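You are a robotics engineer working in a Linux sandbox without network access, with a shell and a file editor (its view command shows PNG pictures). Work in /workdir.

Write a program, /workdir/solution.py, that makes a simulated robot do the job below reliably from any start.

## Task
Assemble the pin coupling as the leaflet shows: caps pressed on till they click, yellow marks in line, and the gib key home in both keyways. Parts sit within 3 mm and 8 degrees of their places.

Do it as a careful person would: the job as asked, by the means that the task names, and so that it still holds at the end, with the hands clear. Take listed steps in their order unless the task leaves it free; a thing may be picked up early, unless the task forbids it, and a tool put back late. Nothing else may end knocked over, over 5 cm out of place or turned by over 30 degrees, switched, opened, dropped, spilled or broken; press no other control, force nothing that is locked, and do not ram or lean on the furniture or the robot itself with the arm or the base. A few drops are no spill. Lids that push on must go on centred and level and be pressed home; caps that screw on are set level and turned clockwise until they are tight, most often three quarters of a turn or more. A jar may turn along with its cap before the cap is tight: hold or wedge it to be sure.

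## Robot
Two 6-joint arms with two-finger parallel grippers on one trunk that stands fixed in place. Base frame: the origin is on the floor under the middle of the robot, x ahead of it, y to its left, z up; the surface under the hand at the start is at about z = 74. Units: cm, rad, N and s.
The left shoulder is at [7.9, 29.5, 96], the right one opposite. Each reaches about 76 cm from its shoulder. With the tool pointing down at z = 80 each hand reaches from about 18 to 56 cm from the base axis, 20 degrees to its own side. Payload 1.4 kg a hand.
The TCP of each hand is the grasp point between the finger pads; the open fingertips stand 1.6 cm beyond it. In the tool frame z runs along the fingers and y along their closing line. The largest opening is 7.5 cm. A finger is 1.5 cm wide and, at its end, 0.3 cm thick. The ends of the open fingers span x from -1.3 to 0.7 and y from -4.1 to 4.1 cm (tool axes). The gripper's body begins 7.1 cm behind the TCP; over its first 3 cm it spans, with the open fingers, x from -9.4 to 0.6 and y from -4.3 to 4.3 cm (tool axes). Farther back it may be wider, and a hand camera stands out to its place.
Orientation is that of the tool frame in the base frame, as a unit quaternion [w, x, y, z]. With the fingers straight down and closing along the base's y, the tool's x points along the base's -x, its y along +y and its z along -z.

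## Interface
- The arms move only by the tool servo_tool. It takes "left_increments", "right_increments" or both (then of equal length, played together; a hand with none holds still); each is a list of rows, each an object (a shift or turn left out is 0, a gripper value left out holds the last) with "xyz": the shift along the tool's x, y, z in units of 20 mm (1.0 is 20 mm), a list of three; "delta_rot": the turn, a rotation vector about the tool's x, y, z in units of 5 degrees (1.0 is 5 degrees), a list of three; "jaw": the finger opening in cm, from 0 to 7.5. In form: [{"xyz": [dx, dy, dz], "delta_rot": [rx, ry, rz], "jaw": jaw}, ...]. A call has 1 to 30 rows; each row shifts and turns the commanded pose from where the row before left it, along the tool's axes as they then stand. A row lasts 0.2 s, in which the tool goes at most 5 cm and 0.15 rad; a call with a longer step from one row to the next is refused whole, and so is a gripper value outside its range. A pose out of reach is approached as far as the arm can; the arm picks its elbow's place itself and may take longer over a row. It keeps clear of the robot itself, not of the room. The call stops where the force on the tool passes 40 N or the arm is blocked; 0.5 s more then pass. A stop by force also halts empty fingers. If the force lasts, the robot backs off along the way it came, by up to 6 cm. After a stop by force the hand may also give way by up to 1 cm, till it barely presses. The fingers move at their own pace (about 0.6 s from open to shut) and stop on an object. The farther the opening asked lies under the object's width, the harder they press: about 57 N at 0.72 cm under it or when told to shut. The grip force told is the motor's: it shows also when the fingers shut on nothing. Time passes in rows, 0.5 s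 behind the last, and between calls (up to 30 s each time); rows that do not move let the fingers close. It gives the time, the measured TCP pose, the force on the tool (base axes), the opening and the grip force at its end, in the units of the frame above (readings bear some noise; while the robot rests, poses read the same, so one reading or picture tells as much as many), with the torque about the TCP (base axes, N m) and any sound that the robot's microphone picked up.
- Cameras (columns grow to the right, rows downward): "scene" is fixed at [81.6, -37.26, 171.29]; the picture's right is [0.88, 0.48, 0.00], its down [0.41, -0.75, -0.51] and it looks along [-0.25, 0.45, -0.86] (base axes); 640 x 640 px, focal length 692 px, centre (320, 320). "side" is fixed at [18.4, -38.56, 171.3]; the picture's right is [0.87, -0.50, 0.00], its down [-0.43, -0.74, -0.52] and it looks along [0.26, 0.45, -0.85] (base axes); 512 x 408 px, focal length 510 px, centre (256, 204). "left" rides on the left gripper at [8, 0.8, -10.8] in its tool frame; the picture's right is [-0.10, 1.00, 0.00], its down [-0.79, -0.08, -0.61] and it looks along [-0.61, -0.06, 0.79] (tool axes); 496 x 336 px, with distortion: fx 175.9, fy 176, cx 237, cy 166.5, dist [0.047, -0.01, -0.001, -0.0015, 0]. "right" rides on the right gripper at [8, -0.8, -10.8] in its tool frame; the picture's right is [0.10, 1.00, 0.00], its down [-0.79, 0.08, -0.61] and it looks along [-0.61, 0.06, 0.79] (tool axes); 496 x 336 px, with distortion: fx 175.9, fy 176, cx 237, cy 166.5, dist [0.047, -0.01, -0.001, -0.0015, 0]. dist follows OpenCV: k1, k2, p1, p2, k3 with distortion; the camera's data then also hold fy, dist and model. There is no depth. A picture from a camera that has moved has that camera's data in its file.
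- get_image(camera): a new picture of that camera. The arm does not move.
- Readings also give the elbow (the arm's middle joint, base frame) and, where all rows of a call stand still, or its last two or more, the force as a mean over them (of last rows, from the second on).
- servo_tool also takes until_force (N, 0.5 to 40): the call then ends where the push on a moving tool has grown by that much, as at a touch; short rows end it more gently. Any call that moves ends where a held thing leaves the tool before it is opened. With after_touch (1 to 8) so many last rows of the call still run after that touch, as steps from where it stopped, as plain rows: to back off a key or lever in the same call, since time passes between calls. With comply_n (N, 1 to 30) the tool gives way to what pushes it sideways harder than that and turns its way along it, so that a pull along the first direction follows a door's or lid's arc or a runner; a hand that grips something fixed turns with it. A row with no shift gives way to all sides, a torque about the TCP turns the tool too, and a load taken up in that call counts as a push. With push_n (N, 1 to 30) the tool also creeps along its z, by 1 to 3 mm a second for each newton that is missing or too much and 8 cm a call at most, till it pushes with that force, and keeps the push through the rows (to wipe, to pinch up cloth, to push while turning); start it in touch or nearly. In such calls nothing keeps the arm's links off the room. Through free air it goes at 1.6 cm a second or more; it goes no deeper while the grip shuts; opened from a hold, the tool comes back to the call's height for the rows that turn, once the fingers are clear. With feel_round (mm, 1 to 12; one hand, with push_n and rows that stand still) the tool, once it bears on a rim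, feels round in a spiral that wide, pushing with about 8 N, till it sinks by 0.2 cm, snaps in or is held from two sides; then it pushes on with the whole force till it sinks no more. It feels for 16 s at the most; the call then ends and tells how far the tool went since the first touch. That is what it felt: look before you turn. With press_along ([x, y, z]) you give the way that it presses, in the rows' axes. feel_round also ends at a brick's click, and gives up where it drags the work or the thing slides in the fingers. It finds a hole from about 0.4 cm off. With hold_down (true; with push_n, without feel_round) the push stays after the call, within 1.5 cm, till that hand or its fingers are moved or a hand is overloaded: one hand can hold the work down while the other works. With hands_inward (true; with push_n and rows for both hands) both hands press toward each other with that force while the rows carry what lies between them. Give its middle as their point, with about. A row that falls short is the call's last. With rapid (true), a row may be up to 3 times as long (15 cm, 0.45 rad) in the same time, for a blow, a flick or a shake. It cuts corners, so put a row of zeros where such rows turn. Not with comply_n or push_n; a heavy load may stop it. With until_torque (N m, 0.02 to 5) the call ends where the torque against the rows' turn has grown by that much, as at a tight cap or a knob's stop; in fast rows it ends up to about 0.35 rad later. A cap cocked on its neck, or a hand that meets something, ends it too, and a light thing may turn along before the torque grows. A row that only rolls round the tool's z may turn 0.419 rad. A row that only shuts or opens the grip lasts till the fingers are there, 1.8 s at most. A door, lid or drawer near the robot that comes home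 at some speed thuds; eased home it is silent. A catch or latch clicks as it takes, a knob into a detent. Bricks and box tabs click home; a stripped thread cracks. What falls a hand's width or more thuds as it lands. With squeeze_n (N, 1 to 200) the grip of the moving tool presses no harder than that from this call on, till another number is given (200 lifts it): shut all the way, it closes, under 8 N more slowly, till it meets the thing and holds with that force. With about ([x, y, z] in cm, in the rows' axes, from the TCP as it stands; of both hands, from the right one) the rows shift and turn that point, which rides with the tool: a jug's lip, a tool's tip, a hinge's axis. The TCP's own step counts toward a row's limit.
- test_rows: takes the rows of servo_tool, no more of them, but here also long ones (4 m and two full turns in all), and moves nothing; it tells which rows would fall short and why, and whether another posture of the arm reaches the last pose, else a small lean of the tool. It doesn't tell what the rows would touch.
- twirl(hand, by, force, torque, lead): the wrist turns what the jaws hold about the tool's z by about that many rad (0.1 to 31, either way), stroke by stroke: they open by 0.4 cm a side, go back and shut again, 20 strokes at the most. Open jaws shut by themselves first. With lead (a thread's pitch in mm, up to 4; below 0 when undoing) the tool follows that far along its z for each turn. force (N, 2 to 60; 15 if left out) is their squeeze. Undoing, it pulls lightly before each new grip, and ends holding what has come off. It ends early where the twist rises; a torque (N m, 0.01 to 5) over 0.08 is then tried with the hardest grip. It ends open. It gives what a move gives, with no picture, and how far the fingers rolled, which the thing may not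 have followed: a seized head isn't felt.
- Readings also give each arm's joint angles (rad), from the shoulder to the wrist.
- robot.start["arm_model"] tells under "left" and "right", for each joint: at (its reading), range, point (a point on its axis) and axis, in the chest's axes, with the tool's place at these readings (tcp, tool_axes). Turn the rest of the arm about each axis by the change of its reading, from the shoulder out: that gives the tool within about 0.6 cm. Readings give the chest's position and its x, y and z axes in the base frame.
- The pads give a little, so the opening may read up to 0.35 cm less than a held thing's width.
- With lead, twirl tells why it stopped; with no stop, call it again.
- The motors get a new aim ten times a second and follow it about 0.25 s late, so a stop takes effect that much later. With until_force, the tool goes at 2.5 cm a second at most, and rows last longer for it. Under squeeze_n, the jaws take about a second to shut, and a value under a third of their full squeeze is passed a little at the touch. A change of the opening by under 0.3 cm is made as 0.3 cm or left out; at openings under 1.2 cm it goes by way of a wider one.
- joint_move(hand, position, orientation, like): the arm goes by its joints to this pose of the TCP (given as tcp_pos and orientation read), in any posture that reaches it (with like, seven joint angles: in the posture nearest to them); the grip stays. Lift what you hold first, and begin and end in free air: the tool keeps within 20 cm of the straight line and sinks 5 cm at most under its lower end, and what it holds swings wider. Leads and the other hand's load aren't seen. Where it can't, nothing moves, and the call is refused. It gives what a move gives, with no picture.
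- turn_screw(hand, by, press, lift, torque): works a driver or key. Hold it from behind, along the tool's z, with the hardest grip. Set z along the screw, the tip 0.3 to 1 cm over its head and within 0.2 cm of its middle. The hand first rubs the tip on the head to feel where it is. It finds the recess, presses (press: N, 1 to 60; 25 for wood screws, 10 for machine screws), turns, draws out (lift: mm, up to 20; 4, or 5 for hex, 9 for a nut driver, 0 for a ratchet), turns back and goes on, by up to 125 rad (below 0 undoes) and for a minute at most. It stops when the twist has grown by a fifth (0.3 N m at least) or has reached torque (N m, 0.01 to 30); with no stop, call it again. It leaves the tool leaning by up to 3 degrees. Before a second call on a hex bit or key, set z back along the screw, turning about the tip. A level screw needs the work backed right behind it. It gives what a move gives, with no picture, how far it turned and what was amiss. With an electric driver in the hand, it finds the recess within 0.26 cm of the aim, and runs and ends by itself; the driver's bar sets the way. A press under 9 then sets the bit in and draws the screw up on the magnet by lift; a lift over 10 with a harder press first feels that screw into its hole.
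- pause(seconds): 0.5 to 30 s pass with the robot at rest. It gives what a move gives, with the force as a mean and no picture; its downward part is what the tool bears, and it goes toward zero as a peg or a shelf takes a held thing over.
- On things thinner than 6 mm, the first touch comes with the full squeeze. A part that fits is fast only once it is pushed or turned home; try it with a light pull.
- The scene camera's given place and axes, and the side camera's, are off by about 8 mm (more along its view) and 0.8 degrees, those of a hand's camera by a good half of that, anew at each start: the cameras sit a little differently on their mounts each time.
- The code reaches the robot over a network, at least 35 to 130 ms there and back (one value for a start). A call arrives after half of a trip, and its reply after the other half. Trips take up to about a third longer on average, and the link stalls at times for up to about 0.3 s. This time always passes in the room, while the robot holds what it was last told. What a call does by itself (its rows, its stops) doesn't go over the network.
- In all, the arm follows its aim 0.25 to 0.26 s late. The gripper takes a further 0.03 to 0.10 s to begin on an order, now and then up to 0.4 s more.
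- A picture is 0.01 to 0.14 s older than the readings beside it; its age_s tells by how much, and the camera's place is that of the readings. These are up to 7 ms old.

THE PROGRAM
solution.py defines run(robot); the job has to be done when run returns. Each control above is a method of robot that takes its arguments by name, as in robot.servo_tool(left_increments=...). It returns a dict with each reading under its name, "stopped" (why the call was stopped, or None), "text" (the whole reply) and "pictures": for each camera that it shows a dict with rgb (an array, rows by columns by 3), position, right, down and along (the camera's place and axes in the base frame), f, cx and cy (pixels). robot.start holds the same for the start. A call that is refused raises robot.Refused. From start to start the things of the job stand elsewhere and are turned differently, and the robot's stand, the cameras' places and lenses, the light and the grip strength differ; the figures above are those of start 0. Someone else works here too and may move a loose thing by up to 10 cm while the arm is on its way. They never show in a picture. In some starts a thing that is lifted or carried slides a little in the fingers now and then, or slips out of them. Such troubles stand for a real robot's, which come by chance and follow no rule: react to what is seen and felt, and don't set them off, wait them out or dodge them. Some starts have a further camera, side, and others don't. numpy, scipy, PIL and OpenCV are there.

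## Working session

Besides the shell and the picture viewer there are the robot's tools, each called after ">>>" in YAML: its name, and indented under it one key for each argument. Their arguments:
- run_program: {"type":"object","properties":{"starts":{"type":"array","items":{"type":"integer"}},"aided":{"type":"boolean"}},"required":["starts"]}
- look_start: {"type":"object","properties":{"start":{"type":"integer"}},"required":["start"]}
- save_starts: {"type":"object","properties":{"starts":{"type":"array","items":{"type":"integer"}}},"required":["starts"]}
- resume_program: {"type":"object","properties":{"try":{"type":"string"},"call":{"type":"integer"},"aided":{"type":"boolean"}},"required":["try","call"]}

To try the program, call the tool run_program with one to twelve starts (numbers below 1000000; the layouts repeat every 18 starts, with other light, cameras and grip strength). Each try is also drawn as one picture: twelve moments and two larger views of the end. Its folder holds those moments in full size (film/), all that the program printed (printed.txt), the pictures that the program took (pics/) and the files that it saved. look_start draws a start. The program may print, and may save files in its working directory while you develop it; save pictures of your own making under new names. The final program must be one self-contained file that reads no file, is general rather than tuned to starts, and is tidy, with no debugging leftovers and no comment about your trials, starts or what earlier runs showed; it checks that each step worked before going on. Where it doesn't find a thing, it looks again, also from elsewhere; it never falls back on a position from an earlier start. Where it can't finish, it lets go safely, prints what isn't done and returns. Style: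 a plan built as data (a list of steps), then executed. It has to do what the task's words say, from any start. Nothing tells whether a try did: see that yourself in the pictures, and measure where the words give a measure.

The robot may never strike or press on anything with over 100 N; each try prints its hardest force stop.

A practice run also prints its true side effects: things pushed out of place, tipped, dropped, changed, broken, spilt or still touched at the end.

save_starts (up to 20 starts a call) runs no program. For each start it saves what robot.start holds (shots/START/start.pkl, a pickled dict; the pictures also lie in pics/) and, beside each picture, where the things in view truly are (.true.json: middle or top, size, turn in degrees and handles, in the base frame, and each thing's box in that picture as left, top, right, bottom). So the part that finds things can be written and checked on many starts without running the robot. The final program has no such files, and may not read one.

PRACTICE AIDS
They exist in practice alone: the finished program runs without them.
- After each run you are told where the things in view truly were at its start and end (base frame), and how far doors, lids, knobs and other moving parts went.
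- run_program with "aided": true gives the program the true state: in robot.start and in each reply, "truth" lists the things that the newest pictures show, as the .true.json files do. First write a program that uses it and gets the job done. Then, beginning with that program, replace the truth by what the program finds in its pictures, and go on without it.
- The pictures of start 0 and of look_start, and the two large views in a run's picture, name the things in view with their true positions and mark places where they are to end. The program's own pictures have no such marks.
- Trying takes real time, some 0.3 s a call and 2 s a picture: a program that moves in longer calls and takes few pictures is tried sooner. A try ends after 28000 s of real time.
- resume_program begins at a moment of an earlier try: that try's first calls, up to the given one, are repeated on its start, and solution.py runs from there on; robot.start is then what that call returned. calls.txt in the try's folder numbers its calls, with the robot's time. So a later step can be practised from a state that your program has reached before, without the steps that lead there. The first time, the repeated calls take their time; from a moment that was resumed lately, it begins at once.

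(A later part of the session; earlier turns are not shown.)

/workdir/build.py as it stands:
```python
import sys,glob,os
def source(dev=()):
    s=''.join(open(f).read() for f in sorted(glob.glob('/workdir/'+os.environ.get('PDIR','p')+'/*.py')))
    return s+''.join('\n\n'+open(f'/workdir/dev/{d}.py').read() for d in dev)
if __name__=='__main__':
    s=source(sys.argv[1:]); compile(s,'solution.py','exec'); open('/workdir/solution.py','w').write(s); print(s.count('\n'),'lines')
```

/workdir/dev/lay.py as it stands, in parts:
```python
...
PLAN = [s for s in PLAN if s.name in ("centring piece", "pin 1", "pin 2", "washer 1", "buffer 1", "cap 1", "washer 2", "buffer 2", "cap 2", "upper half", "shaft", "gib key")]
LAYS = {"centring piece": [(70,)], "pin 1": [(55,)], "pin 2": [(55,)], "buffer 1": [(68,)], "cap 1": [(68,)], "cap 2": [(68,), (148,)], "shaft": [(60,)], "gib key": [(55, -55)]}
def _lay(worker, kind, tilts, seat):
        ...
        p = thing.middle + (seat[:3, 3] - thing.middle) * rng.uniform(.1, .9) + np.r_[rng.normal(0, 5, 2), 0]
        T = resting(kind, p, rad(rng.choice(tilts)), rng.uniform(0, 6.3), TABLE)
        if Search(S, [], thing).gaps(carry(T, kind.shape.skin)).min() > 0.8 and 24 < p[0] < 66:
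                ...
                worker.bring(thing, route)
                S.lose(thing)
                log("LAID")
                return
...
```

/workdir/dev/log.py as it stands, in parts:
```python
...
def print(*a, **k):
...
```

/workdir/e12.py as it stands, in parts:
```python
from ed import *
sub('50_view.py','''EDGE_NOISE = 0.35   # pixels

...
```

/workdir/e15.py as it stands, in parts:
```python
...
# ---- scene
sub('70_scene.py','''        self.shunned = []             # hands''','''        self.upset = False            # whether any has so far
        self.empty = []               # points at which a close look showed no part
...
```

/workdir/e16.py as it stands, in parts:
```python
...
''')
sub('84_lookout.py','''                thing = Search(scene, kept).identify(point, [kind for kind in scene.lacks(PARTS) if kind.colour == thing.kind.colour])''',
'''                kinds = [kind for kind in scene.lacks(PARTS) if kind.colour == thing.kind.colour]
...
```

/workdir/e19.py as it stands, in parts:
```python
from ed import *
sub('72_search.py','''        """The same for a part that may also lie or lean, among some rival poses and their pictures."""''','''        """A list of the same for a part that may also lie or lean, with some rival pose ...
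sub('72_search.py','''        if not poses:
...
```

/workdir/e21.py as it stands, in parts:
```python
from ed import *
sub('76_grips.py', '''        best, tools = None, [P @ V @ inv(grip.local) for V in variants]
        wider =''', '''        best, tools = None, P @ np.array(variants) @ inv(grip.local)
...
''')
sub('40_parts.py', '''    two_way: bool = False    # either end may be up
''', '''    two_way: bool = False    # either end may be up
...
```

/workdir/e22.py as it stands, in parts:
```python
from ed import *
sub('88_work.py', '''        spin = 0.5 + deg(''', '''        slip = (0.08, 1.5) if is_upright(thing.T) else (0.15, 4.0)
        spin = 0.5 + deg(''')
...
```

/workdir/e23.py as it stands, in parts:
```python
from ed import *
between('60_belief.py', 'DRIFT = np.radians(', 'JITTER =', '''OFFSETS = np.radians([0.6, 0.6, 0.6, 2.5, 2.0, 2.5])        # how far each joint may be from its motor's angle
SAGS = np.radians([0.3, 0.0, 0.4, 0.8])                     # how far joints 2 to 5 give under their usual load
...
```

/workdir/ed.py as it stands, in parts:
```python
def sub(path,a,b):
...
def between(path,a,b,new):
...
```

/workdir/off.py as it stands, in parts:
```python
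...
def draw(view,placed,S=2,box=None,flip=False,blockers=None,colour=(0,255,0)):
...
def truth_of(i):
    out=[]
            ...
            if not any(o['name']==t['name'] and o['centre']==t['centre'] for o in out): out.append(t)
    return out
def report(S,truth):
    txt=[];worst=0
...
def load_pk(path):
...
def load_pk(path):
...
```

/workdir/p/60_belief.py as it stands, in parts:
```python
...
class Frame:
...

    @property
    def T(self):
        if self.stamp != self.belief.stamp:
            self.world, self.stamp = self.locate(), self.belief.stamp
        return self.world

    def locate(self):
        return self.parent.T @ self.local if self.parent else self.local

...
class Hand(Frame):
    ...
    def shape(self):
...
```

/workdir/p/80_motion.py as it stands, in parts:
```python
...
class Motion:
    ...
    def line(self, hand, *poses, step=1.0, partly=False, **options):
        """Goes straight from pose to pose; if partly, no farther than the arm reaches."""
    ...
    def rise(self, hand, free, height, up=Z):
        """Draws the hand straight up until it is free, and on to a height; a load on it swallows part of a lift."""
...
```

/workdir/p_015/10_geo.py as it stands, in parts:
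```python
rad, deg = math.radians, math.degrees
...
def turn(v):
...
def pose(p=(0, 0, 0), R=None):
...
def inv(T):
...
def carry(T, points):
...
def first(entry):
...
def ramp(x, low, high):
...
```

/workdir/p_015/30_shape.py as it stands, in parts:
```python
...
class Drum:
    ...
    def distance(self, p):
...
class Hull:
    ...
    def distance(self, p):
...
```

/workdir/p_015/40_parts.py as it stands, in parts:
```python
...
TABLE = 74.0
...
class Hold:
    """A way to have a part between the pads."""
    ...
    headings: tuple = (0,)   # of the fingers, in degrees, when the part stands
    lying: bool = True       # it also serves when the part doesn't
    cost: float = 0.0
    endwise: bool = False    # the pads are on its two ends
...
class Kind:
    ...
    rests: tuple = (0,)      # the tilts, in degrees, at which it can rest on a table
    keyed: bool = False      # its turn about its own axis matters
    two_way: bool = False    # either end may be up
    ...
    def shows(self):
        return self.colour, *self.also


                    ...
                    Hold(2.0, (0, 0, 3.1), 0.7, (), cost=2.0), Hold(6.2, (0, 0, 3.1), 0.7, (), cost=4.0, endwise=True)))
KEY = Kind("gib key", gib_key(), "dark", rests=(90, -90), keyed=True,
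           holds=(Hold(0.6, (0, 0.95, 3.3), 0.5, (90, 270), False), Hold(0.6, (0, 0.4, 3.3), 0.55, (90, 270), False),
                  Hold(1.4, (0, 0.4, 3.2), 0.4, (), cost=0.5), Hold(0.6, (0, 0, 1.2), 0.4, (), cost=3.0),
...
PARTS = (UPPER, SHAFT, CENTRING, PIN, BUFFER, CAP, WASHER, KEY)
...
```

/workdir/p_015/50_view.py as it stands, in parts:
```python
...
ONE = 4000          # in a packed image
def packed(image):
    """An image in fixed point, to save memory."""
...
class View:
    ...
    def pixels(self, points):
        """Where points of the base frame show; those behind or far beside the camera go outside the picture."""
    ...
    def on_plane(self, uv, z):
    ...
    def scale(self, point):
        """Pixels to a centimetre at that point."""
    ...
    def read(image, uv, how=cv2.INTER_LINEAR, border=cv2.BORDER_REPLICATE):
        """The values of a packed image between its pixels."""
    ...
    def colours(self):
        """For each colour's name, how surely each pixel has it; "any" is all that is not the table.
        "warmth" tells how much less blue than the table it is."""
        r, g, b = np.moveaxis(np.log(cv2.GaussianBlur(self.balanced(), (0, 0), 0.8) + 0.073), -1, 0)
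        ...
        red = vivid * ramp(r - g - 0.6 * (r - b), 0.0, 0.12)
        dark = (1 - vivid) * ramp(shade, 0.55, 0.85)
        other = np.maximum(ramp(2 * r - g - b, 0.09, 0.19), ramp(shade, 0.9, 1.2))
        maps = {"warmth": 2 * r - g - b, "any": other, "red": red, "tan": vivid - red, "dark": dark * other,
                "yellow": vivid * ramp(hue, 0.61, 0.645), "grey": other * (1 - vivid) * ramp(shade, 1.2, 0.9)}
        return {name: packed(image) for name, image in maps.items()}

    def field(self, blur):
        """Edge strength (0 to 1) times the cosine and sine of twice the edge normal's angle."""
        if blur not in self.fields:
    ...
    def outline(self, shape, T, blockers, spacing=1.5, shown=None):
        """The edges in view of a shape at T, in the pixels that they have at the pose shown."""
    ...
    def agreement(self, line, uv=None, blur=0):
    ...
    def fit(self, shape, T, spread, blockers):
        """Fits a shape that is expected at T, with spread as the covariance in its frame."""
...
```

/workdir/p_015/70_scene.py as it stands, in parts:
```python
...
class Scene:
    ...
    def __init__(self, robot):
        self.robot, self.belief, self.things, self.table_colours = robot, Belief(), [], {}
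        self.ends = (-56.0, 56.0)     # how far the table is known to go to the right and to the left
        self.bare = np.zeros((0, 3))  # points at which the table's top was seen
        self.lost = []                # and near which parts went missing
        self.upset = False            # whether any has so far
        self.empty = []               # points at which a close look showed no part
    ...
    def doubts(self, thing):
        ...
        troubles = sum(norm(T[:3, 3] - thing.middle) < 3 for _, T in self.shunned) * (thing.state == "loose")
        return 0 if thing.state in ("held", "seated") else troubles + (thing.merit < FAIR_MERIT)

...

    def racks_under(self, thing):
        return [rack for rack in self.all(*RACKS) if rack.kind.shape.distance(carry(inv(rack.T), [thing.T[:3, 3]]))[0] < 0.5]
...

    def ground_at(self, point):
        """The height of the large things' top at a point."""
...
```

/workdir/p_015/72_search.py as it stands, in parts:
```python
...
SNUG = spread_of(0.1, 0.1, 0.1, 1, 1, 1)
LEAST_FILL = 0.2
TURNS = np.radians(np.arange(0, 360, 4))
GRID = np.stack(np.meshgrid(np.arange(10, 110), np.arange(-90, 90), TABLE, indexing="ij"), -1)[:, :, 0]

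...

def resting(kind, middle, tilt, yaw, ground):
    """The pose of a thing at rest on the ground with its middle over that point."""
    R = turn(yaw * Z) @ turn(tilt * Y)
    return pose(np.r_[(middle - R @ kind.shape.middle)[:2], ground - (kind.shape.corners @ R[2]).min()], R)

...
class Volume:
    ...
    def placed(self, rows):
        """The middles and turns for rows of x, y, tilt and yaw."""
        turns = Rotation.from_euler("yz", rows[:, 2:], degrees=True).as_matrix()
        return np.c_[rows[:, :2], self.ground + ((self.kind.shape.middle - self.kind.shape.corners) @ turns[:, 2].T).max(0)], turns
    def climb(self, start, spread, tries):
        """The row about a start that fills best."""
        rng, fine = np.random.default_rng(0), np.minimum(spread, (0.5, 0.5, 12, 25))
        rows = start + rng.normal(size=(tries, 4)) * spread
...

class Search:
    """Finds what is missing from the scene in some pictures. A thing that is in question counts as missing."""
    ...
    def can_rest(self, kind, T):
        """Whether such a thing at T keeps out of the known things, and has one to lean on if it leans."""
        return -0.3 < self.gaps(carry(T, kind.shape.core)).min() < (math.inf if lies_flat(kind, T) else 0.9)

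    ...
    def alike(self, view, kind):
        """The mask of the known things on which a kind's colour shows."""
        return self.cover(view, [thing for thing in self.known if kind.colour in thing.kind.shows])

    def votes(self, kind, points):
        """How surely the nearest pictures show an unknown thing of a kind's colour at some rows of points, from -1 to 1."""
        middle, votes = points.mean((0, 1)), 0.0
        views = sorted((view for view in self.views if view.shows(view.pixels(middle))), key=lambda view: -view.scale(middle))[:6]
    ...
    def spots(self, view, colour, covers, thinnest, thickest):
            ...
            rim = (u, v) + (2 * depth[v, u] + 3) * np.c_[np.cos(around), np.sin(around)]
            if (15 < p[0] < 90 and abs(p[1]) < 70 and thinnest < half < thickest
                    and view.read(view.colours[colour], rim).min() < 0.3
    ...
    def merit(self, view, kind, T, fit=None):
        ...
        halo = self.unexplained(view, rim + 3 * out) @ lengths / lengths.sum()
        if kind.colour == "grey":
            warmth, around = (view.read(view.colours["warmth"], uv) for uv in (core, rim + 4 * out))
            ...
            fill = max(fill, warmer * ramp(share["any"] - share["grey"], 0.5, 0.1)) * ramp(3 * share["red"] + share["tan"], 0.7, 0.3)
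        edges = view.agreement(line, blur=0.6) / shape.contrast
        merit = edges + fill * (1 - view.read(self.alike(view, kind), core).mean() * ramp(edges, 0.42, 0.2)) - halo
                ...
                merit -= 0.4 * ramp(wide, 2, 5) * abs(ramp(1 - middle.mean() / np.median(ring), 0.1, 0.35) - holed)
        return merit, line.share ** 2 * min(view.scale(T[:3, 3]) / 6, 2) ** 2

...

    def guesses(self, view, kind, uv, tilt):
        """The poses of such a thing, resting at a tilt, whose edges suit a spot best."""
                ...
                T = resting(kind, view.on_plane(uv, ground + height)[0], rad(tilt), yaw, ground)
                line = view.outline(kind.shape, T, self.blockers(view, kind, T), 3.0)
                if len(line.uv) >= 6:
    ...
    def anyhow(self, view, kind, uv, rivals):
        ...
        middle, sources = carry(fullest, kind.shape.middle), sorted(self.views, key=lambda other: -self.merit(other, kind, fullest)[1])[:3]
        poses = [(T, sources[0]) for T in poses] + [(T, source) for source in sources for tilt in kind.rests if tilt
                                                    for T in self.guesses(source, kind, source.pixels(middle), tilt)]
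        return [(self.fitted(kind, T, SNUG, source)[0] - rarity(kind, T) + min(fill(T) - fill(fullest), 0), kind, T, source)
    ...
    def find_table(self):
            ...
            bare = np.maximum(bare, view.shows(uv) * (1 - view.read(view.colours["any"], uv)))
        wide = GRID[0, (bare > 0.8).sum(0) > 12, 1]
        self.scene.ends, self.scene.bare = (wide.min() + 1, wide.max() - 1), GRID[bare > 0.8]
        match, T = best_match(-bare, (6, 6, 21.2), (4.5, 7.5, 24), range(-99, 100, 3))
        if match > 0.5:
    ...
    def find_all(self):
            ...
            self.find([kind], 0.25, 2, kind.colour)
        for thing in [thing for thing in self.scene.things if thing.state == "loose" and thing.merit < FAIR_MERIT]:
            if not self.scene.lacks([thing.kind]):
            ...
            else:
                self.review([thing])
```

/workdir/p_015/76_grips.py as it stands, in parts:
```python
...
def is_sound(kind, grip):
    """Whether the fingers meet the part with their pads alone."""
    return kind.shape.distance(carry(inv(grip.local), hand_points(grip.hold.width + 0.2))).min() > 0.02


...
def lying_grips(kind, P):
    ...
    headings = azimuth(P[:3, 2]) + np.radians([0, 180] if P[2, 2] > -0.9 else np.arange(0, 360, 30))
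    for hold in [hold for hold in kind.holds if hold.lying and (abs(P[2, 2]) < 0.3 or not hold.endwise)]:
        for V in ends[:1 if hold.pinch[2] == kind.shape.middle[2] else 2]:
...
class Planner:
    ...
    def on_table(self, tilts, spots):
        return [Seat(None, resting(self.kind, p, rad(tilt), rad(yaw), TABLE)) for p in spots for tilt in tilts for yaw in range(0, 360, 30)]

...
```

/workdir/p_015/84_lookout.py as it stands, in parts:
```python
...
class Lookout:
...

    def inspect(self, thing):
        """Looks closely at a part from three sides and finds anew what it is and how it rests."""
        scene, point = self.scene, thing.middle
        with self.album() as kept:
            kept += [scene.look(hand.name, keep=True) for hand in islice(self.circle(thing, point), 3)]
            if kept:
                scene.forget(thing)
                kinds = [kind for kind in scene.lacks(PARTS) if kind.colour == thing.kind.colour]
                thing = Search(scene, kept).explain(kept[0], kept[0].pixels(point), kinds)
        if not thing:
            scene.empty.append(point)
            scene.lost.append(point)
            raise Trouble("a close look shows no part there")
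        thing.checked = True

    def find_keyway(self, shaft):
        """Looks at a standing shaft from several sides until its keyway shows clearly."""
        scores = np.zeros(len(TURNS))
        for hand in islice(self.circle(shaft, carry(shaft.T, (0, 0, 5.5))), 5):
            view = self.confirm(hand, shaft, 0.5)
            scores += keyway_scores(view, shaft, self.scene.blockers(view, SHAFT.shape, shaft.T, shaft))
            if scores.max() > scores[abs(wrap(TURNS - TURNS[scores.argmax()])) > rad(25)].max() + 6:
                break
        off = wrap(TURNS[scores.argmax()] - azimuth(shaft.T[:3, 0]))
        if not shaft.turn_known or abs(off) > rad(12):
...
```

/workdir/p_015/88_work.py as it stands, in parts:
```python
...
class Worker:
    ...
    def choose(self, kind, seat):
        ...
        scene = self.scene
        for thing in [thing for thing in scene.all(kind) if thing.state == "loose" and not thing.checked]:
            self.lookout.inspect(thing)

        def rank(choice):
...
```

View /workdir/v/a.png

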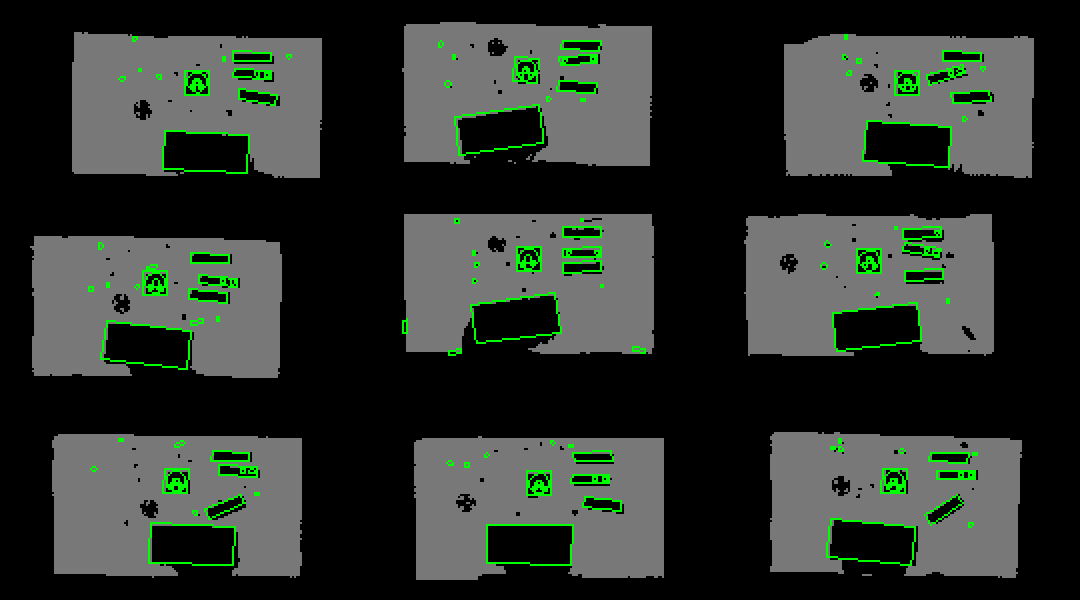

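```bash
cd /workdir && cat > e25.py <<'EOF'
from ed import *
sub('40_parts.py','''    lying: bool = True       # it also serves when the part doesn't
''','')
sub('40_parts.py','''    keyed: bool = False      # its turn''','''    rolls: tuple = (0,)      # and the turns about its own axis with which it can lie
    keyed: bool = False      # its turn''')
sub('40_parts.py','''        return self.colour, *self.also
''','''        return {self.colour, *self.also, *["dull"] * (self.colour in ("grey", "dark"))}
''')
sub('40_parts.py','''"dark", rests=(90, -90), keyed=True,
           holds=(Hold(0.6, (0, 0.95, 3.3), 0.5, (90, 270), False), Hold(0.6, (0, 0.4, 3.3), 0.55, (90, 270), False),''','''"dull", rests=(90,), rolls=(0, 90, 180), keyed=True, also=("dark", "grey"),
           holds=(Hold(0.6, (0, 0.95, 3.3), 0.5, (90, 270)), Hold(0.6, (0, 0.4, 3.3), 0.55, (90, 270)),''')
sub('50_view.py','''        "warmth" tells how much less blue than the table it is."""''','''        "warmth" and "shade" tell how much less blue and how much darker than the table it is."""''')
sub('50_view.py','''maps = {"warmth": 2 * r - g - b, "any": other, "red": red, "tan": vivid - red, "dark": dark * other,
''','''maps = {"warmth": 2 * r - g - b, "shade": shade, "any": other, "red": red, "tan": vivid - red,
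                "dark": dark * other, "dull": other * (1 - vivid),
''')
sub('70_scene.py','''        self.ends = (-56.0, 56.0)     # how far the table is known to go to the right and to the left
        self.bare = np.zeros((0, 3))  # points at which the table's top was seen
''','''        self.ends = (-56.0, 56.0)     # how far the table is known to go to the right and to the left
        self.edge = np.float32([(15, -70), (90, -70), (90, 70), (15, 70)])
        self.bare = np.zeros((0, 3))  # points at which the table's top was seen
''')
sub('70_scene.py','''    def ground_at(self, point):''','''    def inland(self, point):
        """How far a point is within the table's edge."""
        return cv2.pointPolygonTest(self.edge, point[:2].tolist(), True)

    def ground_at(self, point):''')
f='72_search.py'
sub(f,'''def resting(kind, middle, tilt, yaw, ground):
    """The pose of a thing at rest on the ground with its middle over that point."""
    R = turn(yaw * Z) @ turn(tilt * Y)
''','''def resting(kind, middle, ground, *angles):
    """The pose of a thing on the ground with its middle over a point, at a roll, tilt and yaw in degrees."""
    R = Rotation.from_euler("zyz", angles, degrees=True).as_matrix()
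''')
sub(f,'''        """The middles and turns for rows of x, y, tilt and yaw."""
        turns = Rotation.from_euler("yz", rows[:, 2:], degrees=True).as_matrix()''','''        """The middles and turns for rows of x, y, roll, tilt and yaw."""
        turns = Rotation.from_euler("zyz", rows[:, 2:], degrees=True).as_matrix()''')
between(f,'''        rng, fine = np.random.default_rng(0)''','''class Search:''','''        rng, fine = np.random.default_rng(0), np.minimum(spread, (0.5, 0.5, 0, 12, 25))
        rows = start + rng.normal(size=(tries, 5)) * spread
        for share in (0.6, 0.35, 0.2, 0.1, 0):
            best = rows[np.argsort(-self.fill(*self.placed(rows), spread[3] > 0))[:12]]
            rows = np.vstack([best, np.repeat(best, 12, 0) + share * fine * rng.normal(size=(144, 5))])
        return best[0]

    def poses(self):
        """The best poses for each way to rest or to lean, with either end ahead."""
        kind, wide = self.kind, 0.4 * self.kind.shape.radius + 0.2
        for roll, tilt, leaning in product(kind.rolls, kind.rests, (0, 1) if self.gaps[11:-11, 11:-11, 3:].min() < 0.5 else (0,)):
            rows = [self.climb(np.r_[self.point[:2], roll, tilt, 0], (wide, wide, 0, 20 * leaning, 180 * bool(tilt % 180 or leaning)), 1200)]
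            if tilt % 180 and not kind.two_way:
                other_end = np.r_[rows[0][:3], 180 - rows[0][3] if leaning else tilt, rows[0][4] + 180]
                rows.append(self.climb(other_end, (0.4, 0.4, 0, 8 * leaning, 8), 200))
            for middle, R in zip(*self.placed(np.array(rows))):
                yield pose(middle - R @ kind.shape.middle, R)


''')
sub(f,'''        """Whether such a thing at T keeps out of the known things, and has one to lean on if it leans."""
        return -0.3 < self.gaps(carry(T, kind.shape.core)).min() < (math.inf if lies_flat(kind, T) else 0.9)''','''        """Whether such a thing at T is on the table, keeps out of the known things, and has one to lean on if it leans."""
        gap = self.gaps(carry(T, kind.shape.core)).min()
        return self.scene.inland(carry(T, kind.shape.middle)) > 1 and -0.3 < gap < (math.inf if lies_flat(kind, T) else 0.9)''')
sub(f,"middle, votes = points.mean((0, 1)), 0.0","middle, votes = points.mean((0, 1)), np.zeros(points.shape[:2])")
sub(f,"if (15 < p[0] < 90 and abs(p[1]) < 70 and thinnest","if (self.scene.inland(p) > 0 and thinnest")
between(f,'''        if kind.colour == "grey":''','''        edges = view.agreement(line, blur=0.6)''','''        if kind.colour in FAINT:
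            name, least, plain = FAINT[kind.colour]
            inside, around = (view.read(view.colours[name], uv) for uv in (core, rim + 4 * out))
            faint = ramp(np.median(inside) - max(np.percentile(around, 35), -0.04), least, plain)
            fill = max(fill, faint * ramp(share["any"] - share[kind.colour], 0.5, 0.1)) * ramp(3 * share["red"] + share["tan"], 0.7, 0.3)
''')
sub(f,"LEAST_FILL = 0.2\n",'''LEAST_FILL = 0.2
FAINT = {"grey": ("warmth", 0.04, 0.13), "dull": ("shade", 0.15, 0.35)}     # what else sets a colour off, and by how much
''')
between(f,'''    def guesses(self, view, kind, uv, tilt):''','''                line = view.outline(kind.shape, T, self.blockers(view, kind, T), 3.0)''','''    def guesses(self, view, kind, uv, tilt, roll=0):
        """The poses of such a thing, resting at a tilt and roll, whose edges suit a spot best."""
        ranked, height = [], carry(resting(kind, np.zeros(3), 0, roll, tilt, 0), kind.shape.middle)[2]
        for ground in self.scene.grounds(view, uv, height) if kind.holds else [TABLE]:
            for yaw in range(0, 360, 10 if kind.mark else 20) if tilt % 180 or kind.mark else [0]:
                T = resting(kind, view.on_plane(uv, ground + height)[0], ground, roll, tilt, yaw)
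''')
sub(f,'''[(T, source) for source in sources for tilt in kind.rests if tilt
                                                    for T in self.guesses(source, kind, source.pixels(middle), tilt)]''','''[(T, source) for source, tilt, roll in product(sources, kind.rests, kind.rolls) if tilt
                                                    for T in self.guesses(source, kind, source.pixels(middle), tilt, roll)]''')
sub(f,'''        wide = GRID[0, (bare > 0.8).sum(0) > 12, 1]
        self.scene.ends, self.scene.bare = (wide.min() + 1, wide.max() - 1), GRID[bare > 0.8]
''','''        top = cv2.morphologyEx(np.uint8(bare > 0.8), cv2.MORPH_OPEN, np.ones((3, 3))) > 0
        wide = GRID[0, top.sum(0) > 12, 1]
        self.scene.ends, self.scene.bare = (wide.min() + 1, wide.max() - 1), GRID[bare > 0.8]
        self.scene.edge = cv2.convexHull(np.float32(GRID[top][:, :2]))
''')
sub('84_lookout.py',"if kind.colour == thing.kind.colour]","if kind.colour in thing.kind.shows]")
f='76_grips.py'
sub(f,'''    return kind.shape.distance(carry(inv(grip.local), hand_points(grip.hold.width + 0.2))).min() > 0.02
''','''    loose, tight = (kind.shape.distance(carry(inv(grip.local), hand_points(grip.hold.width + more))).min() for more in (0.2, -0.4))
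    return tight < 0.02 < loose
''')
sub(f,"if hold.lying and (abs(P[2, 2]) < 0.3 or not hold.endwise)]","if abs(P[2, 2]) < 0.3 or not hold.endwise]")
sub(f,"[Seat(None, resting(self.kind, p, rad(tilt), rad(yaw), TABLE)) for p in spots for tilt in tilts for yaw in range(0, 360, 30)]","[Seat(None, resting(self.kind, p, TABLE, *angles)) for p in spots for angles in product(self.kind.rolls, tilts, range(0, 360, 30))]")
sub('./dev/lay.py',"T = resting(kind, p, rad(rng.choice(tilts)), rng.uniform(0, 6.3), TABLE)","T = resting(kind, p, TABLE, rng.choice(kind.rolls), rng.choice(tilts), rng.uniform(0, 360))")
sub('./dev/lay.py','"gib key": [(55, -55)]','"gib key": [(55,)]')
sub('./dev/lay.py','''                S.lose(thing)
''','''                S.lose(thing); h = route.pick.hand
                worker.motion.rise(h, 3, 6)
''')
sub('./off.py','''    return out
def true_at''','''    S=getattr(S,'scene',S)
    if isinstance(S,Scene) and not hasattr(S,'edge'): S.edge=cv2.convexHull(np.float32(S.bare[:,:2])) if len(S.bare) else np.float32([(15, -70), (90, -70), (90, 70), (15, 70)])
    if isinstance(out,tuple) and isinstance(out[1],list):
        for v in out[1]: v.__dict__.pop('colours',None)
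    return out
def true_at''')
EOF
python3 e25.py; grep -n "resting(" p/*.py t76.py t77.py t10.py | cut -c1-170
cat > t89.py <<'EOF'
"t89 prefix [-d] PKL... : find_all on dumps, compared with truth; -d drops the first two views"
from t87 import *
ims=[];tags=[]
for path in [a for a in sys.argv[2:] if a[0]!='-']:
    S,views=load_pk(path); tr=truth_in(path,sys.argv[1],S); S.empty=[]; S.upset=True
    if '-d' in sys.argv: views=views[:2]+views[4:] if len(views)<8 and 'side' in S.cameras else views[:1]+views[3:] if len(views)<8 else views
    for t in list(S.things):
        if t.merit<1.25 and t.state=='loose': S.forget(t)
        t.checked=True
    t0=time.time(); Search(S,views).find_all(); print(path[9:-4],len(views),'%.0fs'%(time.time()-t0),'truth',tr and (tr['centre'],tr['tilt'],tr['yaw']),'lacks',[k.name for k in S.lacks(PARTS)])
    for t in S.things:
        if not t.checked and t.kind.holds:
            print('  =>',t.kind.name,t.middle,'axis',t.T[:3,2],'y',t.T[:3,1],'%.2f'%t.merit)
            for v in sorted([v for v in views if v.shows(v.pixels(t.middle))],key=lambda v:-v.scale(t.middle))[:3]:
                ims.append(draw(v,[(t.kind.shape,t.T)],130,around(v,t.middle,t.kind.shape.radius+1.0),blockers=S.placed())); tags.append(path[17:-4])
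if ims: sheet(ims,'v/a.png',9,tags)
EOF
python3 t89.py gib -d v/search_015_start90_881.pkl v/search_015_start92_1025.pkl v/search_015_start99_902.pkl v/search_015_start93_1108.pkl v/search_015_start95_833.pkl v/search_015_start98_793.pkl v/search_015_start100_1008.pkl v/search_015_start103_807.pkl v/search_015_start105_912.pkl v/search_015_start91_708.pkl
```

```text
p/72_search.py:26:def resting(kind, middle, ground, *angles):
p/72_search.py:279:        ranked, height = [], carry(resting(kind, np.zeros(3), 0, roll, tilt, 0), kind.shape.middle)[2]
p/72_search.py:282:                T = resting(kind, view.on_plane(uv, ground + height)[0], ground, roll, tilt, yaw)
p/76_grips.py:190:        return [Seat(None, resting(self.kind, p, TABLE, *angles)) for p in spots for angles in product(self.kind.rolls, tilts, range(0, 360, 30))]
t76.py:15:        T=resting(kind,p,rad(tilt if tilt is not None else tilts[rng.integers(len(tilts))]),rng.uniform(0,6.3),TABLE)
t10.py:32:        T=resting(t.kind,t.middle,rad(r),azimuth(t.T[:3,2]),TABLE); t.reset(T,level_spread(T,.1,2)); t.depth=0; t.checked=False
015_start90_881 4 11s truth ([53.8, 26.0, 74.3], 90, -134.0) lacks []
  => gib key [39.64 43.74 77.21] axis [ 0.19  0.87 -0.46] y [-0.98  0.21 -0.01] 1.27
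015_start92_1025 4 17s truth ([44.4, 1.8, 74.7], 90, 130.0) lacks ['cap', 'washer']
  => gib key [32.13 31.58 75.  ] axis [ 0.11  0.88 -0.47] y [-0.99  0.12 -0.02] 1.45
015_start99_902 4 3s truth ([55.7, 17.9, 74.3], 90, -69.0) lacks []
  => gib key [56.   17.74 74.29] axis [-0.94 -0.35 -0.  ] y [ 0.35 -0.94 -0.  ] 1.82
015_start93_1108 4 5s truth ([53.6, -2.8, 74.3], 90, -126.0) lacks ['washer']
  => gib key [54.36 -4.09 74.29] axis [-0.8   0.61 -0.  ] y [-0.61 -0.8  -0.  ] 1.85
015_start95_833 4 10s truth ([47.0, 8.1, 74.3], 90, -57.0) lacks []
  => shaft [56.96 -3.97 75.57] axis [0.09 0.97 0.22] y [-1.    0.09 -0.  ] 1.28
  => gib key [45.43  8.46 74.3 ] axis [ 0.83  0.56 -0.  ] y [ 0.56 -0.83 -0.  ] 1.77
  => pin [19.81 21.13 76.25] axis [-0.  0.  1.] y [-0.  1. -0.] 1.33
015_start98_793 4 9s truth ([45.5, -3.0, 74.3], 90, 154.0) lacks ['washer']
  => pin [60.75 24.02 76.25] axis [0. 0. 1.] y [ 0.  1. -0.] 1.25
  => gib key [44.55 -2.19 74.29] axis [ 0.42  0.91 -0.  ] y [-0.91  0.42 -0.  ] 1.80
  => pin [45.9  21.92 74.72] axis [-0.47 -0.87 -0.15] y [ 0.88 -0.47  0.  ] 1.34
015_start100_1008 4 3s truth ([50.4, 9.9, 74.3], 90, -175.0) lacks ['cap', 'washer']
  => gib key [50.23  9.05 74.3 ] axis [-0.08  1.   -0.  ] y [-1.   -0.08 -0.  ] 1.89
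015_start103_807 4 9s truth ([60.8, 13.5, 74.3], 90, 5.0) lacks ['cap']
  => gib key [61.45 14.31 74.3 ] axis [-0.09  1.   -0.  ] y [ 1.    0.09 -0.  ] 1.83
015_start105_912 4 3s truth ([60.3, 6.7, 74.3], 90, 27.0) lacks []
  => gib key [60.28  4.28 74.29] axis [-0.41  0.91 -0.  ] y [0.91 0.41 0.  ] 1.88
015_start91_708 4 12s truth ([51.7, 13.4, 74.3], 90, -35.0) lacks ['pin']
  => gib key [59.53  2.06 74.7 ] axis [-0.86  0.52  0.  ] y [ 0. -0.  1.] 1.40
  => pin [29.51 29.32 76.25] axis [ 0. -0.  1.] y [-0.  1.  0.] 1.23
  => gib key [51.95 13.41 74.3 ] axis [-0.57 -0.82  0.  ] y [ 0.82 -0.57  0.  ] 1.80
  => pin [ 30.44 -17.44  76.14] axis [-0.13  0.44 -0.89] y [-0.96 -0.29  0.  ] 0.79
  => pin [47.63 36.22 75.39] axis [-0.4   0.65 -0.64] y [-0.85 -0.52 -0.  ] 0.60
```

View /workdir/v/a.png

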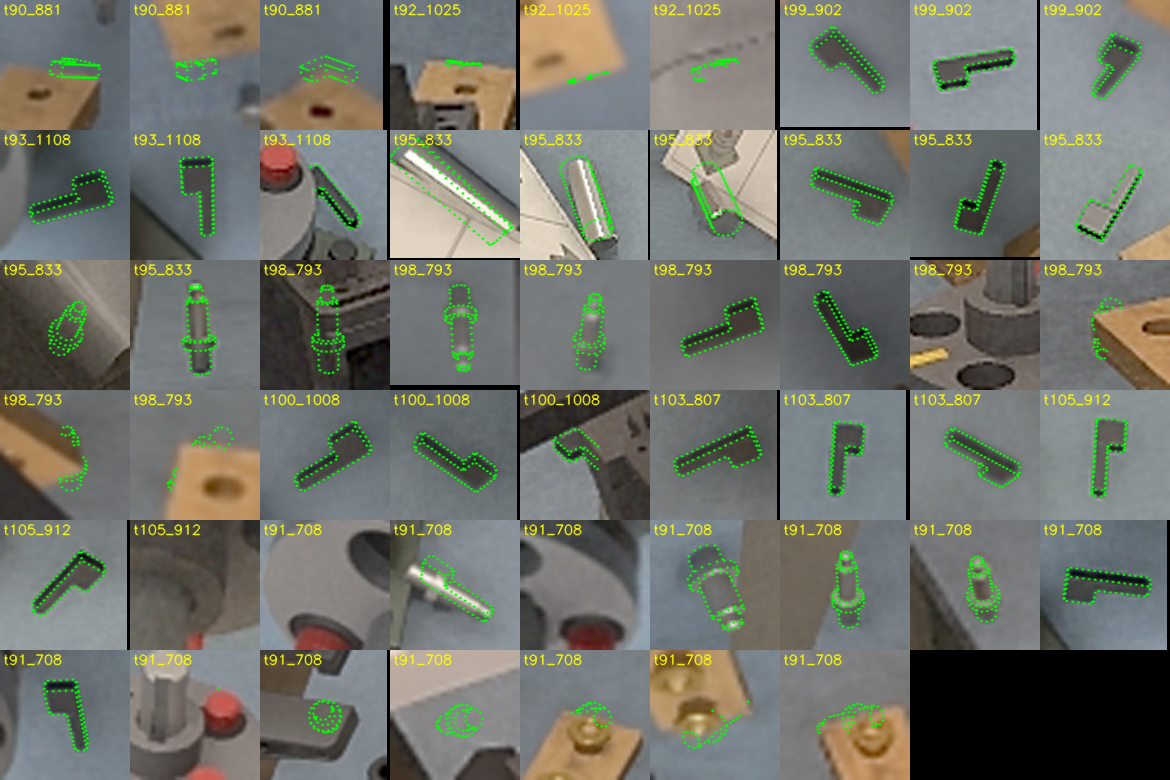

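```bash
cd /workdir && cat > t90.py <<'EOF'
"like t89, with per-view parts of the merit of what is found"
from t87 import *
def parts(se,view,kind,T,fit):
    got={}
    def tr(fr,ev,arg):
        if fr.f_code.co_name=='merit':
            def loc(fr,ev,arg):
                if ev=='return': got.update(fr.f_locals,ret=arg)
                return loc
            return loc
    sys.settrace(tr); se.merit(view,kind,T,fit); sys.settrace(None)
    if 'edges' not in got: return '-'
    g=got; return f"[m {g['ret'][0]:.2f} w {g['ret'][1]:.2f} e {g['edges']:.2f} fill {g['fill']:.2f} any {g['share']['any']:.2f} col {g['share'][kind.colour]:.2f} faint {g.get('faint',0):.2f} halo {g['halo']:.2f} sh {g['line'].share:.2f} n {len(g['core'])}]"
if __name__=='__main__':
  for path in [a for a in sys.argv[2:] if a[0]!='-']:
    S,views=load_pk(path); S.empty=[]; S.upset=True
    if '-d' in sys.argv: views=views[2:]
    for t in list(S.things):
        if t.merit<1.25 and t.state=='loose': S.forget(t)
        t.checked=True
    Search(S,views).find_all(); print(path)
    for t in S.things:
        if not t.checked and t.kind.holds and sys.argv[1] in t.kind.name:
            print('  =>',t.kind.name,t.middle,'%.2f'%t.merit)
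            se=Search(S,views,t)
            for v in views: print('      ',parts(se,v,t.kind,t.T,v.fit(t.kind.shape,t.T,SNUG,se.blockers(v,t.kind,t.T))))
EOF
sed -i "s/views=views\[:2\]+views\[4:\] if len(views)<8 and 'side' in S.cameras else views\[:1\]+views\[3:\] if len(views)<8 else views/views=(lambda k:views[:k]+views[k+2:])(len(S.cameras)-2)/" t89.py; sed -i "s/views=views\[2:\]/views=(lambda k:views[:k]+views[k+2:])(len(S.cameras)-2)/" t90.py
python3 t90.py gib -d v/search_015_start90_881.pkl v/search_015_start92_1025.pkl v/search_015_start91_708.pkl v/search_015_start103_807.pkl;  python3 t90.py pin -d v/search_015_start98_793.pkl
```

```text
v/search_015_start90_881.pkl
  => gib key [39.64 43.74 77.21] 1.27
       [m 1.15 w 0.92 e 0.52 fill 0.63 any 0.48 col 0.48 faint 0.00 halo 0.00 sh 1.00 n 150]
       [m 1.56 w 0.23 e 0.56 fill 1.00 any 0.97 col 0.91 faint 0.00 halo 0.00 sh 1.00 n 150]
       -
       [m 1.59 w 0.74 e 0.61 fill 1.00 any 0.88 col 0.87 faint 0.00 halo 0.02 sh 1.00 n 150]
v/search_015_start92_1025.pkl
  => gib key [32.13 31.58 75.  ] 1.45
       [m 1.23 w 0.21 e 1.23 fill 0.00 any 1.00 col 0.00 faint 0.00 halo 0.00 sh 0.53 n 25]
       -
       -
       -
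v/search_015_start91_708.pkl
  => gib key [59.53  2.06 74.7 ] 1.40
       [m 1.46 w 1.09 e 0.55 fill 1.00 any 0.92 col 0.92 faint 0.00 halo 0.09 sh 1.00 n 150]
       [m 1.53 w 0.39 e 0.55 fill 1.00 any 0.98 col 0.98 faint 0.00 halo 0.02 sh 1.00 n 150]
       -
       -
  => gib key [51.95 13.41 74.3 ] 1.80
       -
       [m 1.84 w 0.22 e 0.84 fill 1.00 any 0.73 col 0.73 faint 1.00 halo 0.00 sh 0.78 n 126]
       [m 1.97 w 1.21 e 0.97 fill 1.00 any 0.97 col 0.97 faint 1.00 halo 0.00 sh 1.00 n 150]
       [m 1.95 w 0.90 e 0.95 fill 1.00 any 0.92 col 0.92 faint 1.00 halo 0.00 sh 1.00 n 150]
v/search_015_start103_807.pkl
  => gib key [61.45 14.31 74.3 ] 1.83
       [m 1.88 w 0.82 e 0.88 fill 1.00 any 0.76 col 0.76 faint 1.00 halo 0.00 sh 1.00 n 150]
       [m 1.83 w 0.44 e 0.83 fill 1.00 any 0.83 col 0.83 faint 1.00 halo 0.00 sh 1.00 n 150]
       [m 1.93 w 1.21 e 0.93 fill 1.00 any 1.00 col 1.00 faint 1.00 halo 0.00 sh 1.00 n 150]
       [m 1.95 w 0.87 e 0.95 fill 1.00 any 0.75 col 0.75 faint 1.00 halo 0.00 sh 1.00 n 150]
v/search_015_start98_793.pkl
  => pin [60.75 24.02 76.25] 1.25
       -
       [m 1.24 w 0.28 e 0.24 fill 1.00 any 0.88 col 0.88 faint 1.00 halo 0.00 sh 1.00 n 150]
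       -
       [m 1.28 w 0.33 e 0.28 fill 1.00 any 0.82 col 0.82 faint 1.00 halo 0.00 sh 1.00 n 150]
  => pin [45.9  21.92 74.72] 1.34
       [m 1.18 w 0.18 e 0.39 fill 0.81 any 0.99 col 0.62 faint 1.00 halo 0.02 sh 0.44 n 26]
       [m 1.24 w 0.05 e 0.25 fill 1.00 any 0.99 col 0.82 faint 1.00 halo 0.01 sh 0.43 n 56]
       -
       [m 1.29 w 0.14 e 0.32 fill 0.97 any 1.00 col 0.69 faint 1.00 halo 0.00 sh 0.52 n 43]
```

```bash
cd /workdir && cat > t91.py <<'EOF'
"t91 PKL x y z r : all views round a point, with colour maps"
from off import *
S,views=load_pk(sys.argv[1]); p=np.array(sys.argv[2:5],float); r=float(sys.argv[5]); cols=[]
for v in sorted([v for v in views if v.shows(v.pixels(p))],key=lambda v:-v.scale(p))[:7]:
    x0,y0,x1,y1=[max(int(a),0) for a in around(v,p,r)]
    ims=[draw(v,S.placed(),170,(x0,y0,x1,y1)),np.dstack([np.clip(v.colours[c][y0:y1,x0:x1]/ONE*255,0,255).astype(np.uint8) for c in ('tan','grey','dark')])]
    cols.append(np.vstack([cv2.resize(np.ascontiguousarray(i),(170,170),interpolation=cv2.INTER_CUBIC) for i in ims])); print(views.index(v),v.eye,v.table_colour,'%.1f'%v.scale(p))
cv2.imwrite('v/a.png',np.hstack(cols)[...,::-1])
EOF
python3 t91.py v/search_015_start90_881.pkl 39.6 43.7 77.2 7
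```

```text
0 [ 76.57 -68.91 143.54] [ 99.12 110.68 123.96] 5.7
5 [36.54  5.57 94.  ] [ 94.84 107.4  121.7 ] 5.0
1 [-48.01 -79.79 205.22] [100.46 111.12 122.56] 2.9
```

View /workdir/v/a.png

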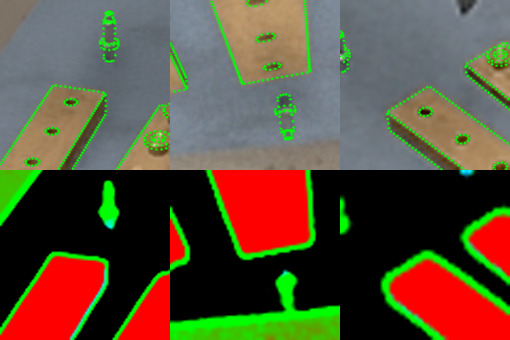

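```bash
cd /workdir && cat > e26.py <<'EOF'
from ed import *
between('50_view.py','''        dark = (1 - vivid) * ramp(shade, 0.55, 0.85)''','''        return {name: packed(image)''','''        other = np.maximum(ramp(2 * r - g - b, 0.09, 0.19), ramp(shade, 0.9, 1.2))
        fringe = np.minimum(*(cv2.dilate(image, np.ones((7, 7))) for image in (vivid, 1 - other)))     # where the two blur together
        dull = other * (1 - vivid) * (1 - fringe)
        maps = {"warmth": 2 * r - g - b, "shade": shade, "any": other, "red": red, "tan": vivid - red,
                "yellow": vivid * ramp(hue, 0.61, 0.645), "dull": dull, "grey": dull * ramp(shade, 1.2, 0.9),
                "dark": other * (1 - vivid) * ramp(shade, 0.55, 0.85)}
''')
f='72_search.py'
sub(f,"return merit, line.share ** 2 * min(","return merit, line.share * len(core) / len(shape.core) * min(")
sub(f,"edges = view.agreement(line, blur=0.6) / shape.contrast","edges = min(view.agreement(line, blur=0.6) / shape.contrast, 1.05)")
between(f,'''        for thing in [thing for thing in self.scene.things if thing.state == "loose" and thing.merit < FAIR_MERIT]:''','''                self.review([thing])''','''        self.review([thing for thing in self.scene.things if thing.state == "loose" and not thing.is_sure])
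        self.scene.weed()
''')
sub(f,'''        self.scene.weed()
                self.review([thing])''','''        self.scene.weed()''')
sub('60_belief.py','''    @property
    def middle(self):
        return carry(self.T, self.kind.shape.middle)
''','''    @property
    def middle(self):
        return carry(self.T, self.kind.shape.middle)

    @property
    def is_sure(self):
        return self.merit >= (FAIR_MERIT if self.checked or not self.kind.holds else SURE_MERIT)
''')
sub('70_scene.py',"troubles + (thing.merit < FAIR_MERIT)","troubles + (not thing.is_sure)")
sub('70_scene.py','''    def racks_under(self, thing):''','''    def weed(self):
        """Forgets what is in doubt of the kinds of which enough are known."""
        for thing in [thing for thing in self.things if thing.state == "loose" and not thing.is_sure and not self.lacks([thing.kind])]:
            self.forget(thing)

    def racks_under(self, thing):''')
between('84_lookout.py','''    def inspect(self, thing):''','''    def find_keyway(self''','''    def inspect(self, thing):
        """Looks closely at a part from three sides and finds anew what it is and how it rests, if it is there."""
        scene, point, found = self.scene, thing.middle, thing
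        with self.album() as kept:
            kept += [scene.look(hand.name, keep=True) for hand in islice(self.circle(thing, point), 3)]
            if kept:
                scene.forget(thing)
                kinds = [kind for kind in scene.lacks(PARTS) if kind.colour in thing.kind.shows]
                found = Search(scene, kept).explain(kept[0], kept[0].pixels(point), kinds)
        if found:
            found.checked = True
        else:
            scene.empty.append(point)
        scene.weed()

    def check(self, kind):
        """Inspects the parts of a kind of which it isn't sure how they rest, the likeliest first."""
        while True:
            things = [thing for thing in self.scene.all(kind) if thing.state == "loose" and not thing.checked]
            if not things:
                return
            self.inspect(max(things, key=lambda thing: thing.merit))

''')
sub('88_work.py','''        for thing in [thing for thing in scene.all(kind) if thing.state == "loose" and not thing.checked]:
            self.lookout.inspect(thing)
''','''        self.lookout.check(kind)
''')
EOF
python3 e26.py; tail -22 p/72_search.py; python3 t89.py gib -d v/search_015_start90_881.pkl v/search_015_start92_1025.pkl v/search_015_start99_902.pkl v/search_015_start93_1108.pkl v/search_015_start95_833.pkl v/search_015_start98_793.pkl v/search_015_start100_1008.pkl v/search_015_start103_807.pkl v/search_015_start105_912.pkl v/search_015_start91_708.pkl
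```

```text
            merit, weight = Search(self.scene, self.views, thing).worth()
            if weight > 0.3 and merit < POOR_MERIT:
                self.scene.forget(thing)
            elif weight > 0.3:
                thing.merit = merit

    def find_all(self):
        self.review([thing for thing in self.scene.things if thing.state == "loose" or thing.kind in RACKS])
        for kind, seat in self.scene.begun:
            if self.scene.lacks([kind]) and not set(self.scene.near(carry(seat.T, kind.shape.middle), 2.5)) & set(self.scene.all(kind)):
                self.find_at(kind, [[seat] + seat.heights()])
        self.find([BASE, UPPER], 2, 9)
        if not self.scene.all(LEAFLET):
            self.find_table()
        self.find_racks()
        for kind in self.scene.lacks(PARTS):
            self.find_in_racks(kind)
        self.find([SHAFT, CENTRING, PIN, BUFFER, CAP, *self.scene.lacks([WASHER, KEY])], 0.2, 2)
        for kind in PARTS[1:]:
            self.find([kind], 0.25, 2, kind.colour)
        self.review([thing for thing in self.scene.things if thing.state == "loose" and not thing.is_sure])
        self.scene.weed()
015_start90_881 4 7s truth ([53.8, 26.0, 74.3], 90, -134.0) lacks ['gib key']
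015_start92_1025 4 12s truth ([44.4, 1.8, 74.7], 90, 130.0) lacks ['cap', 'washer', 'gib key']
015_start99_902 4 3s truth ([55.7, 17.9, 74.3], 90, -69.0) lacks []
  => gib key [56.   17.74 74.29] axis [-0.94 -0.35 -0.  ] y [ 0.35 -0.94 -0.  ] 1.82
015_start93_1108 4 5s truth ([53.6, -2.8, 74.3], 90, -126.0) lacks ['washer']
  => gib key [54.36 -4.09 74.29] axis [-0.8   0.61 -0.  ] y [-0.61 -0.8  -0.  ] 1.85
015_start95_833 4 8s truth ([47.0, 8.1, 74.3], 90, -57.0) lacks ['shaft', 'pin']
  => shaft [56.87 -3.64 75.6 ] axis [0.1  0.96 0.28] y [-0.99  0.1  -0.01] 1.43
  => gib key [45.43  8.46 74.3 ] axis [ 0.83  0.56 -0.  ] y [ 0.56 -0.83 -0.  ] 1.77
  => pin [19.81 21.12 76.25] axis [-0.  0.  1.] y [-0.  1. -0.] 1.33
015_start98_793 4 6s truth ([45.5, -3.0, 74.3], 90, 154.0) lacks ['pin', 'washer']
  => pin [60.75 24.02 76.25] axis [0. 0. 1.] y [ 0.  1. -0.] 1.25
  => gib key [44.55 -2.19 74.29] axis [ 0.42  0.91 -0.  ] y [-0.91  0.42 -0.  ] 1.80
015_start100_1008 4 3s truth ([50.4, 9.9, 74.3], 90, -175.0) lacks ['cap', 'washer']
  => gib key [50.23  9.05 74.3 ] axis [-0.08  1.   -0.  ] y [-1.   -0.08 -0.  ] 1.89
015_start103_807 4 10s truth ([60.8, 13.5, 74.3], 90, 5.0) lacks ['cap']
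  => gib key [61.45 14.31 74.3 ] axis [-0.09  1.   -0.  ] y [ 1.    0.09 -0.  ] 1.83
015_start105_912 4 3s truth ([60.3, 6.7, 74.3], 90, 27.0) lacks []
  => gib key [60.28  4.28 74.29] axis [-0.41  0.91 -0.  ] y [0.91 0.41 0.  ] 1.88
015_start91_708 4 10s truth ([51.7, 13.4, 74.3], 90, -35.0) lacks ['pin']
  => pin [29.51 29.32 76.25] axis [ 0. -0.  1.] y [-0.  1.  0.] 1.23
  => gib key [51.95 13.41 74.3 ] axis [-0.57 -0.82  0.  ] y [ 0.82 -0.57  0.  ] 1.80
```

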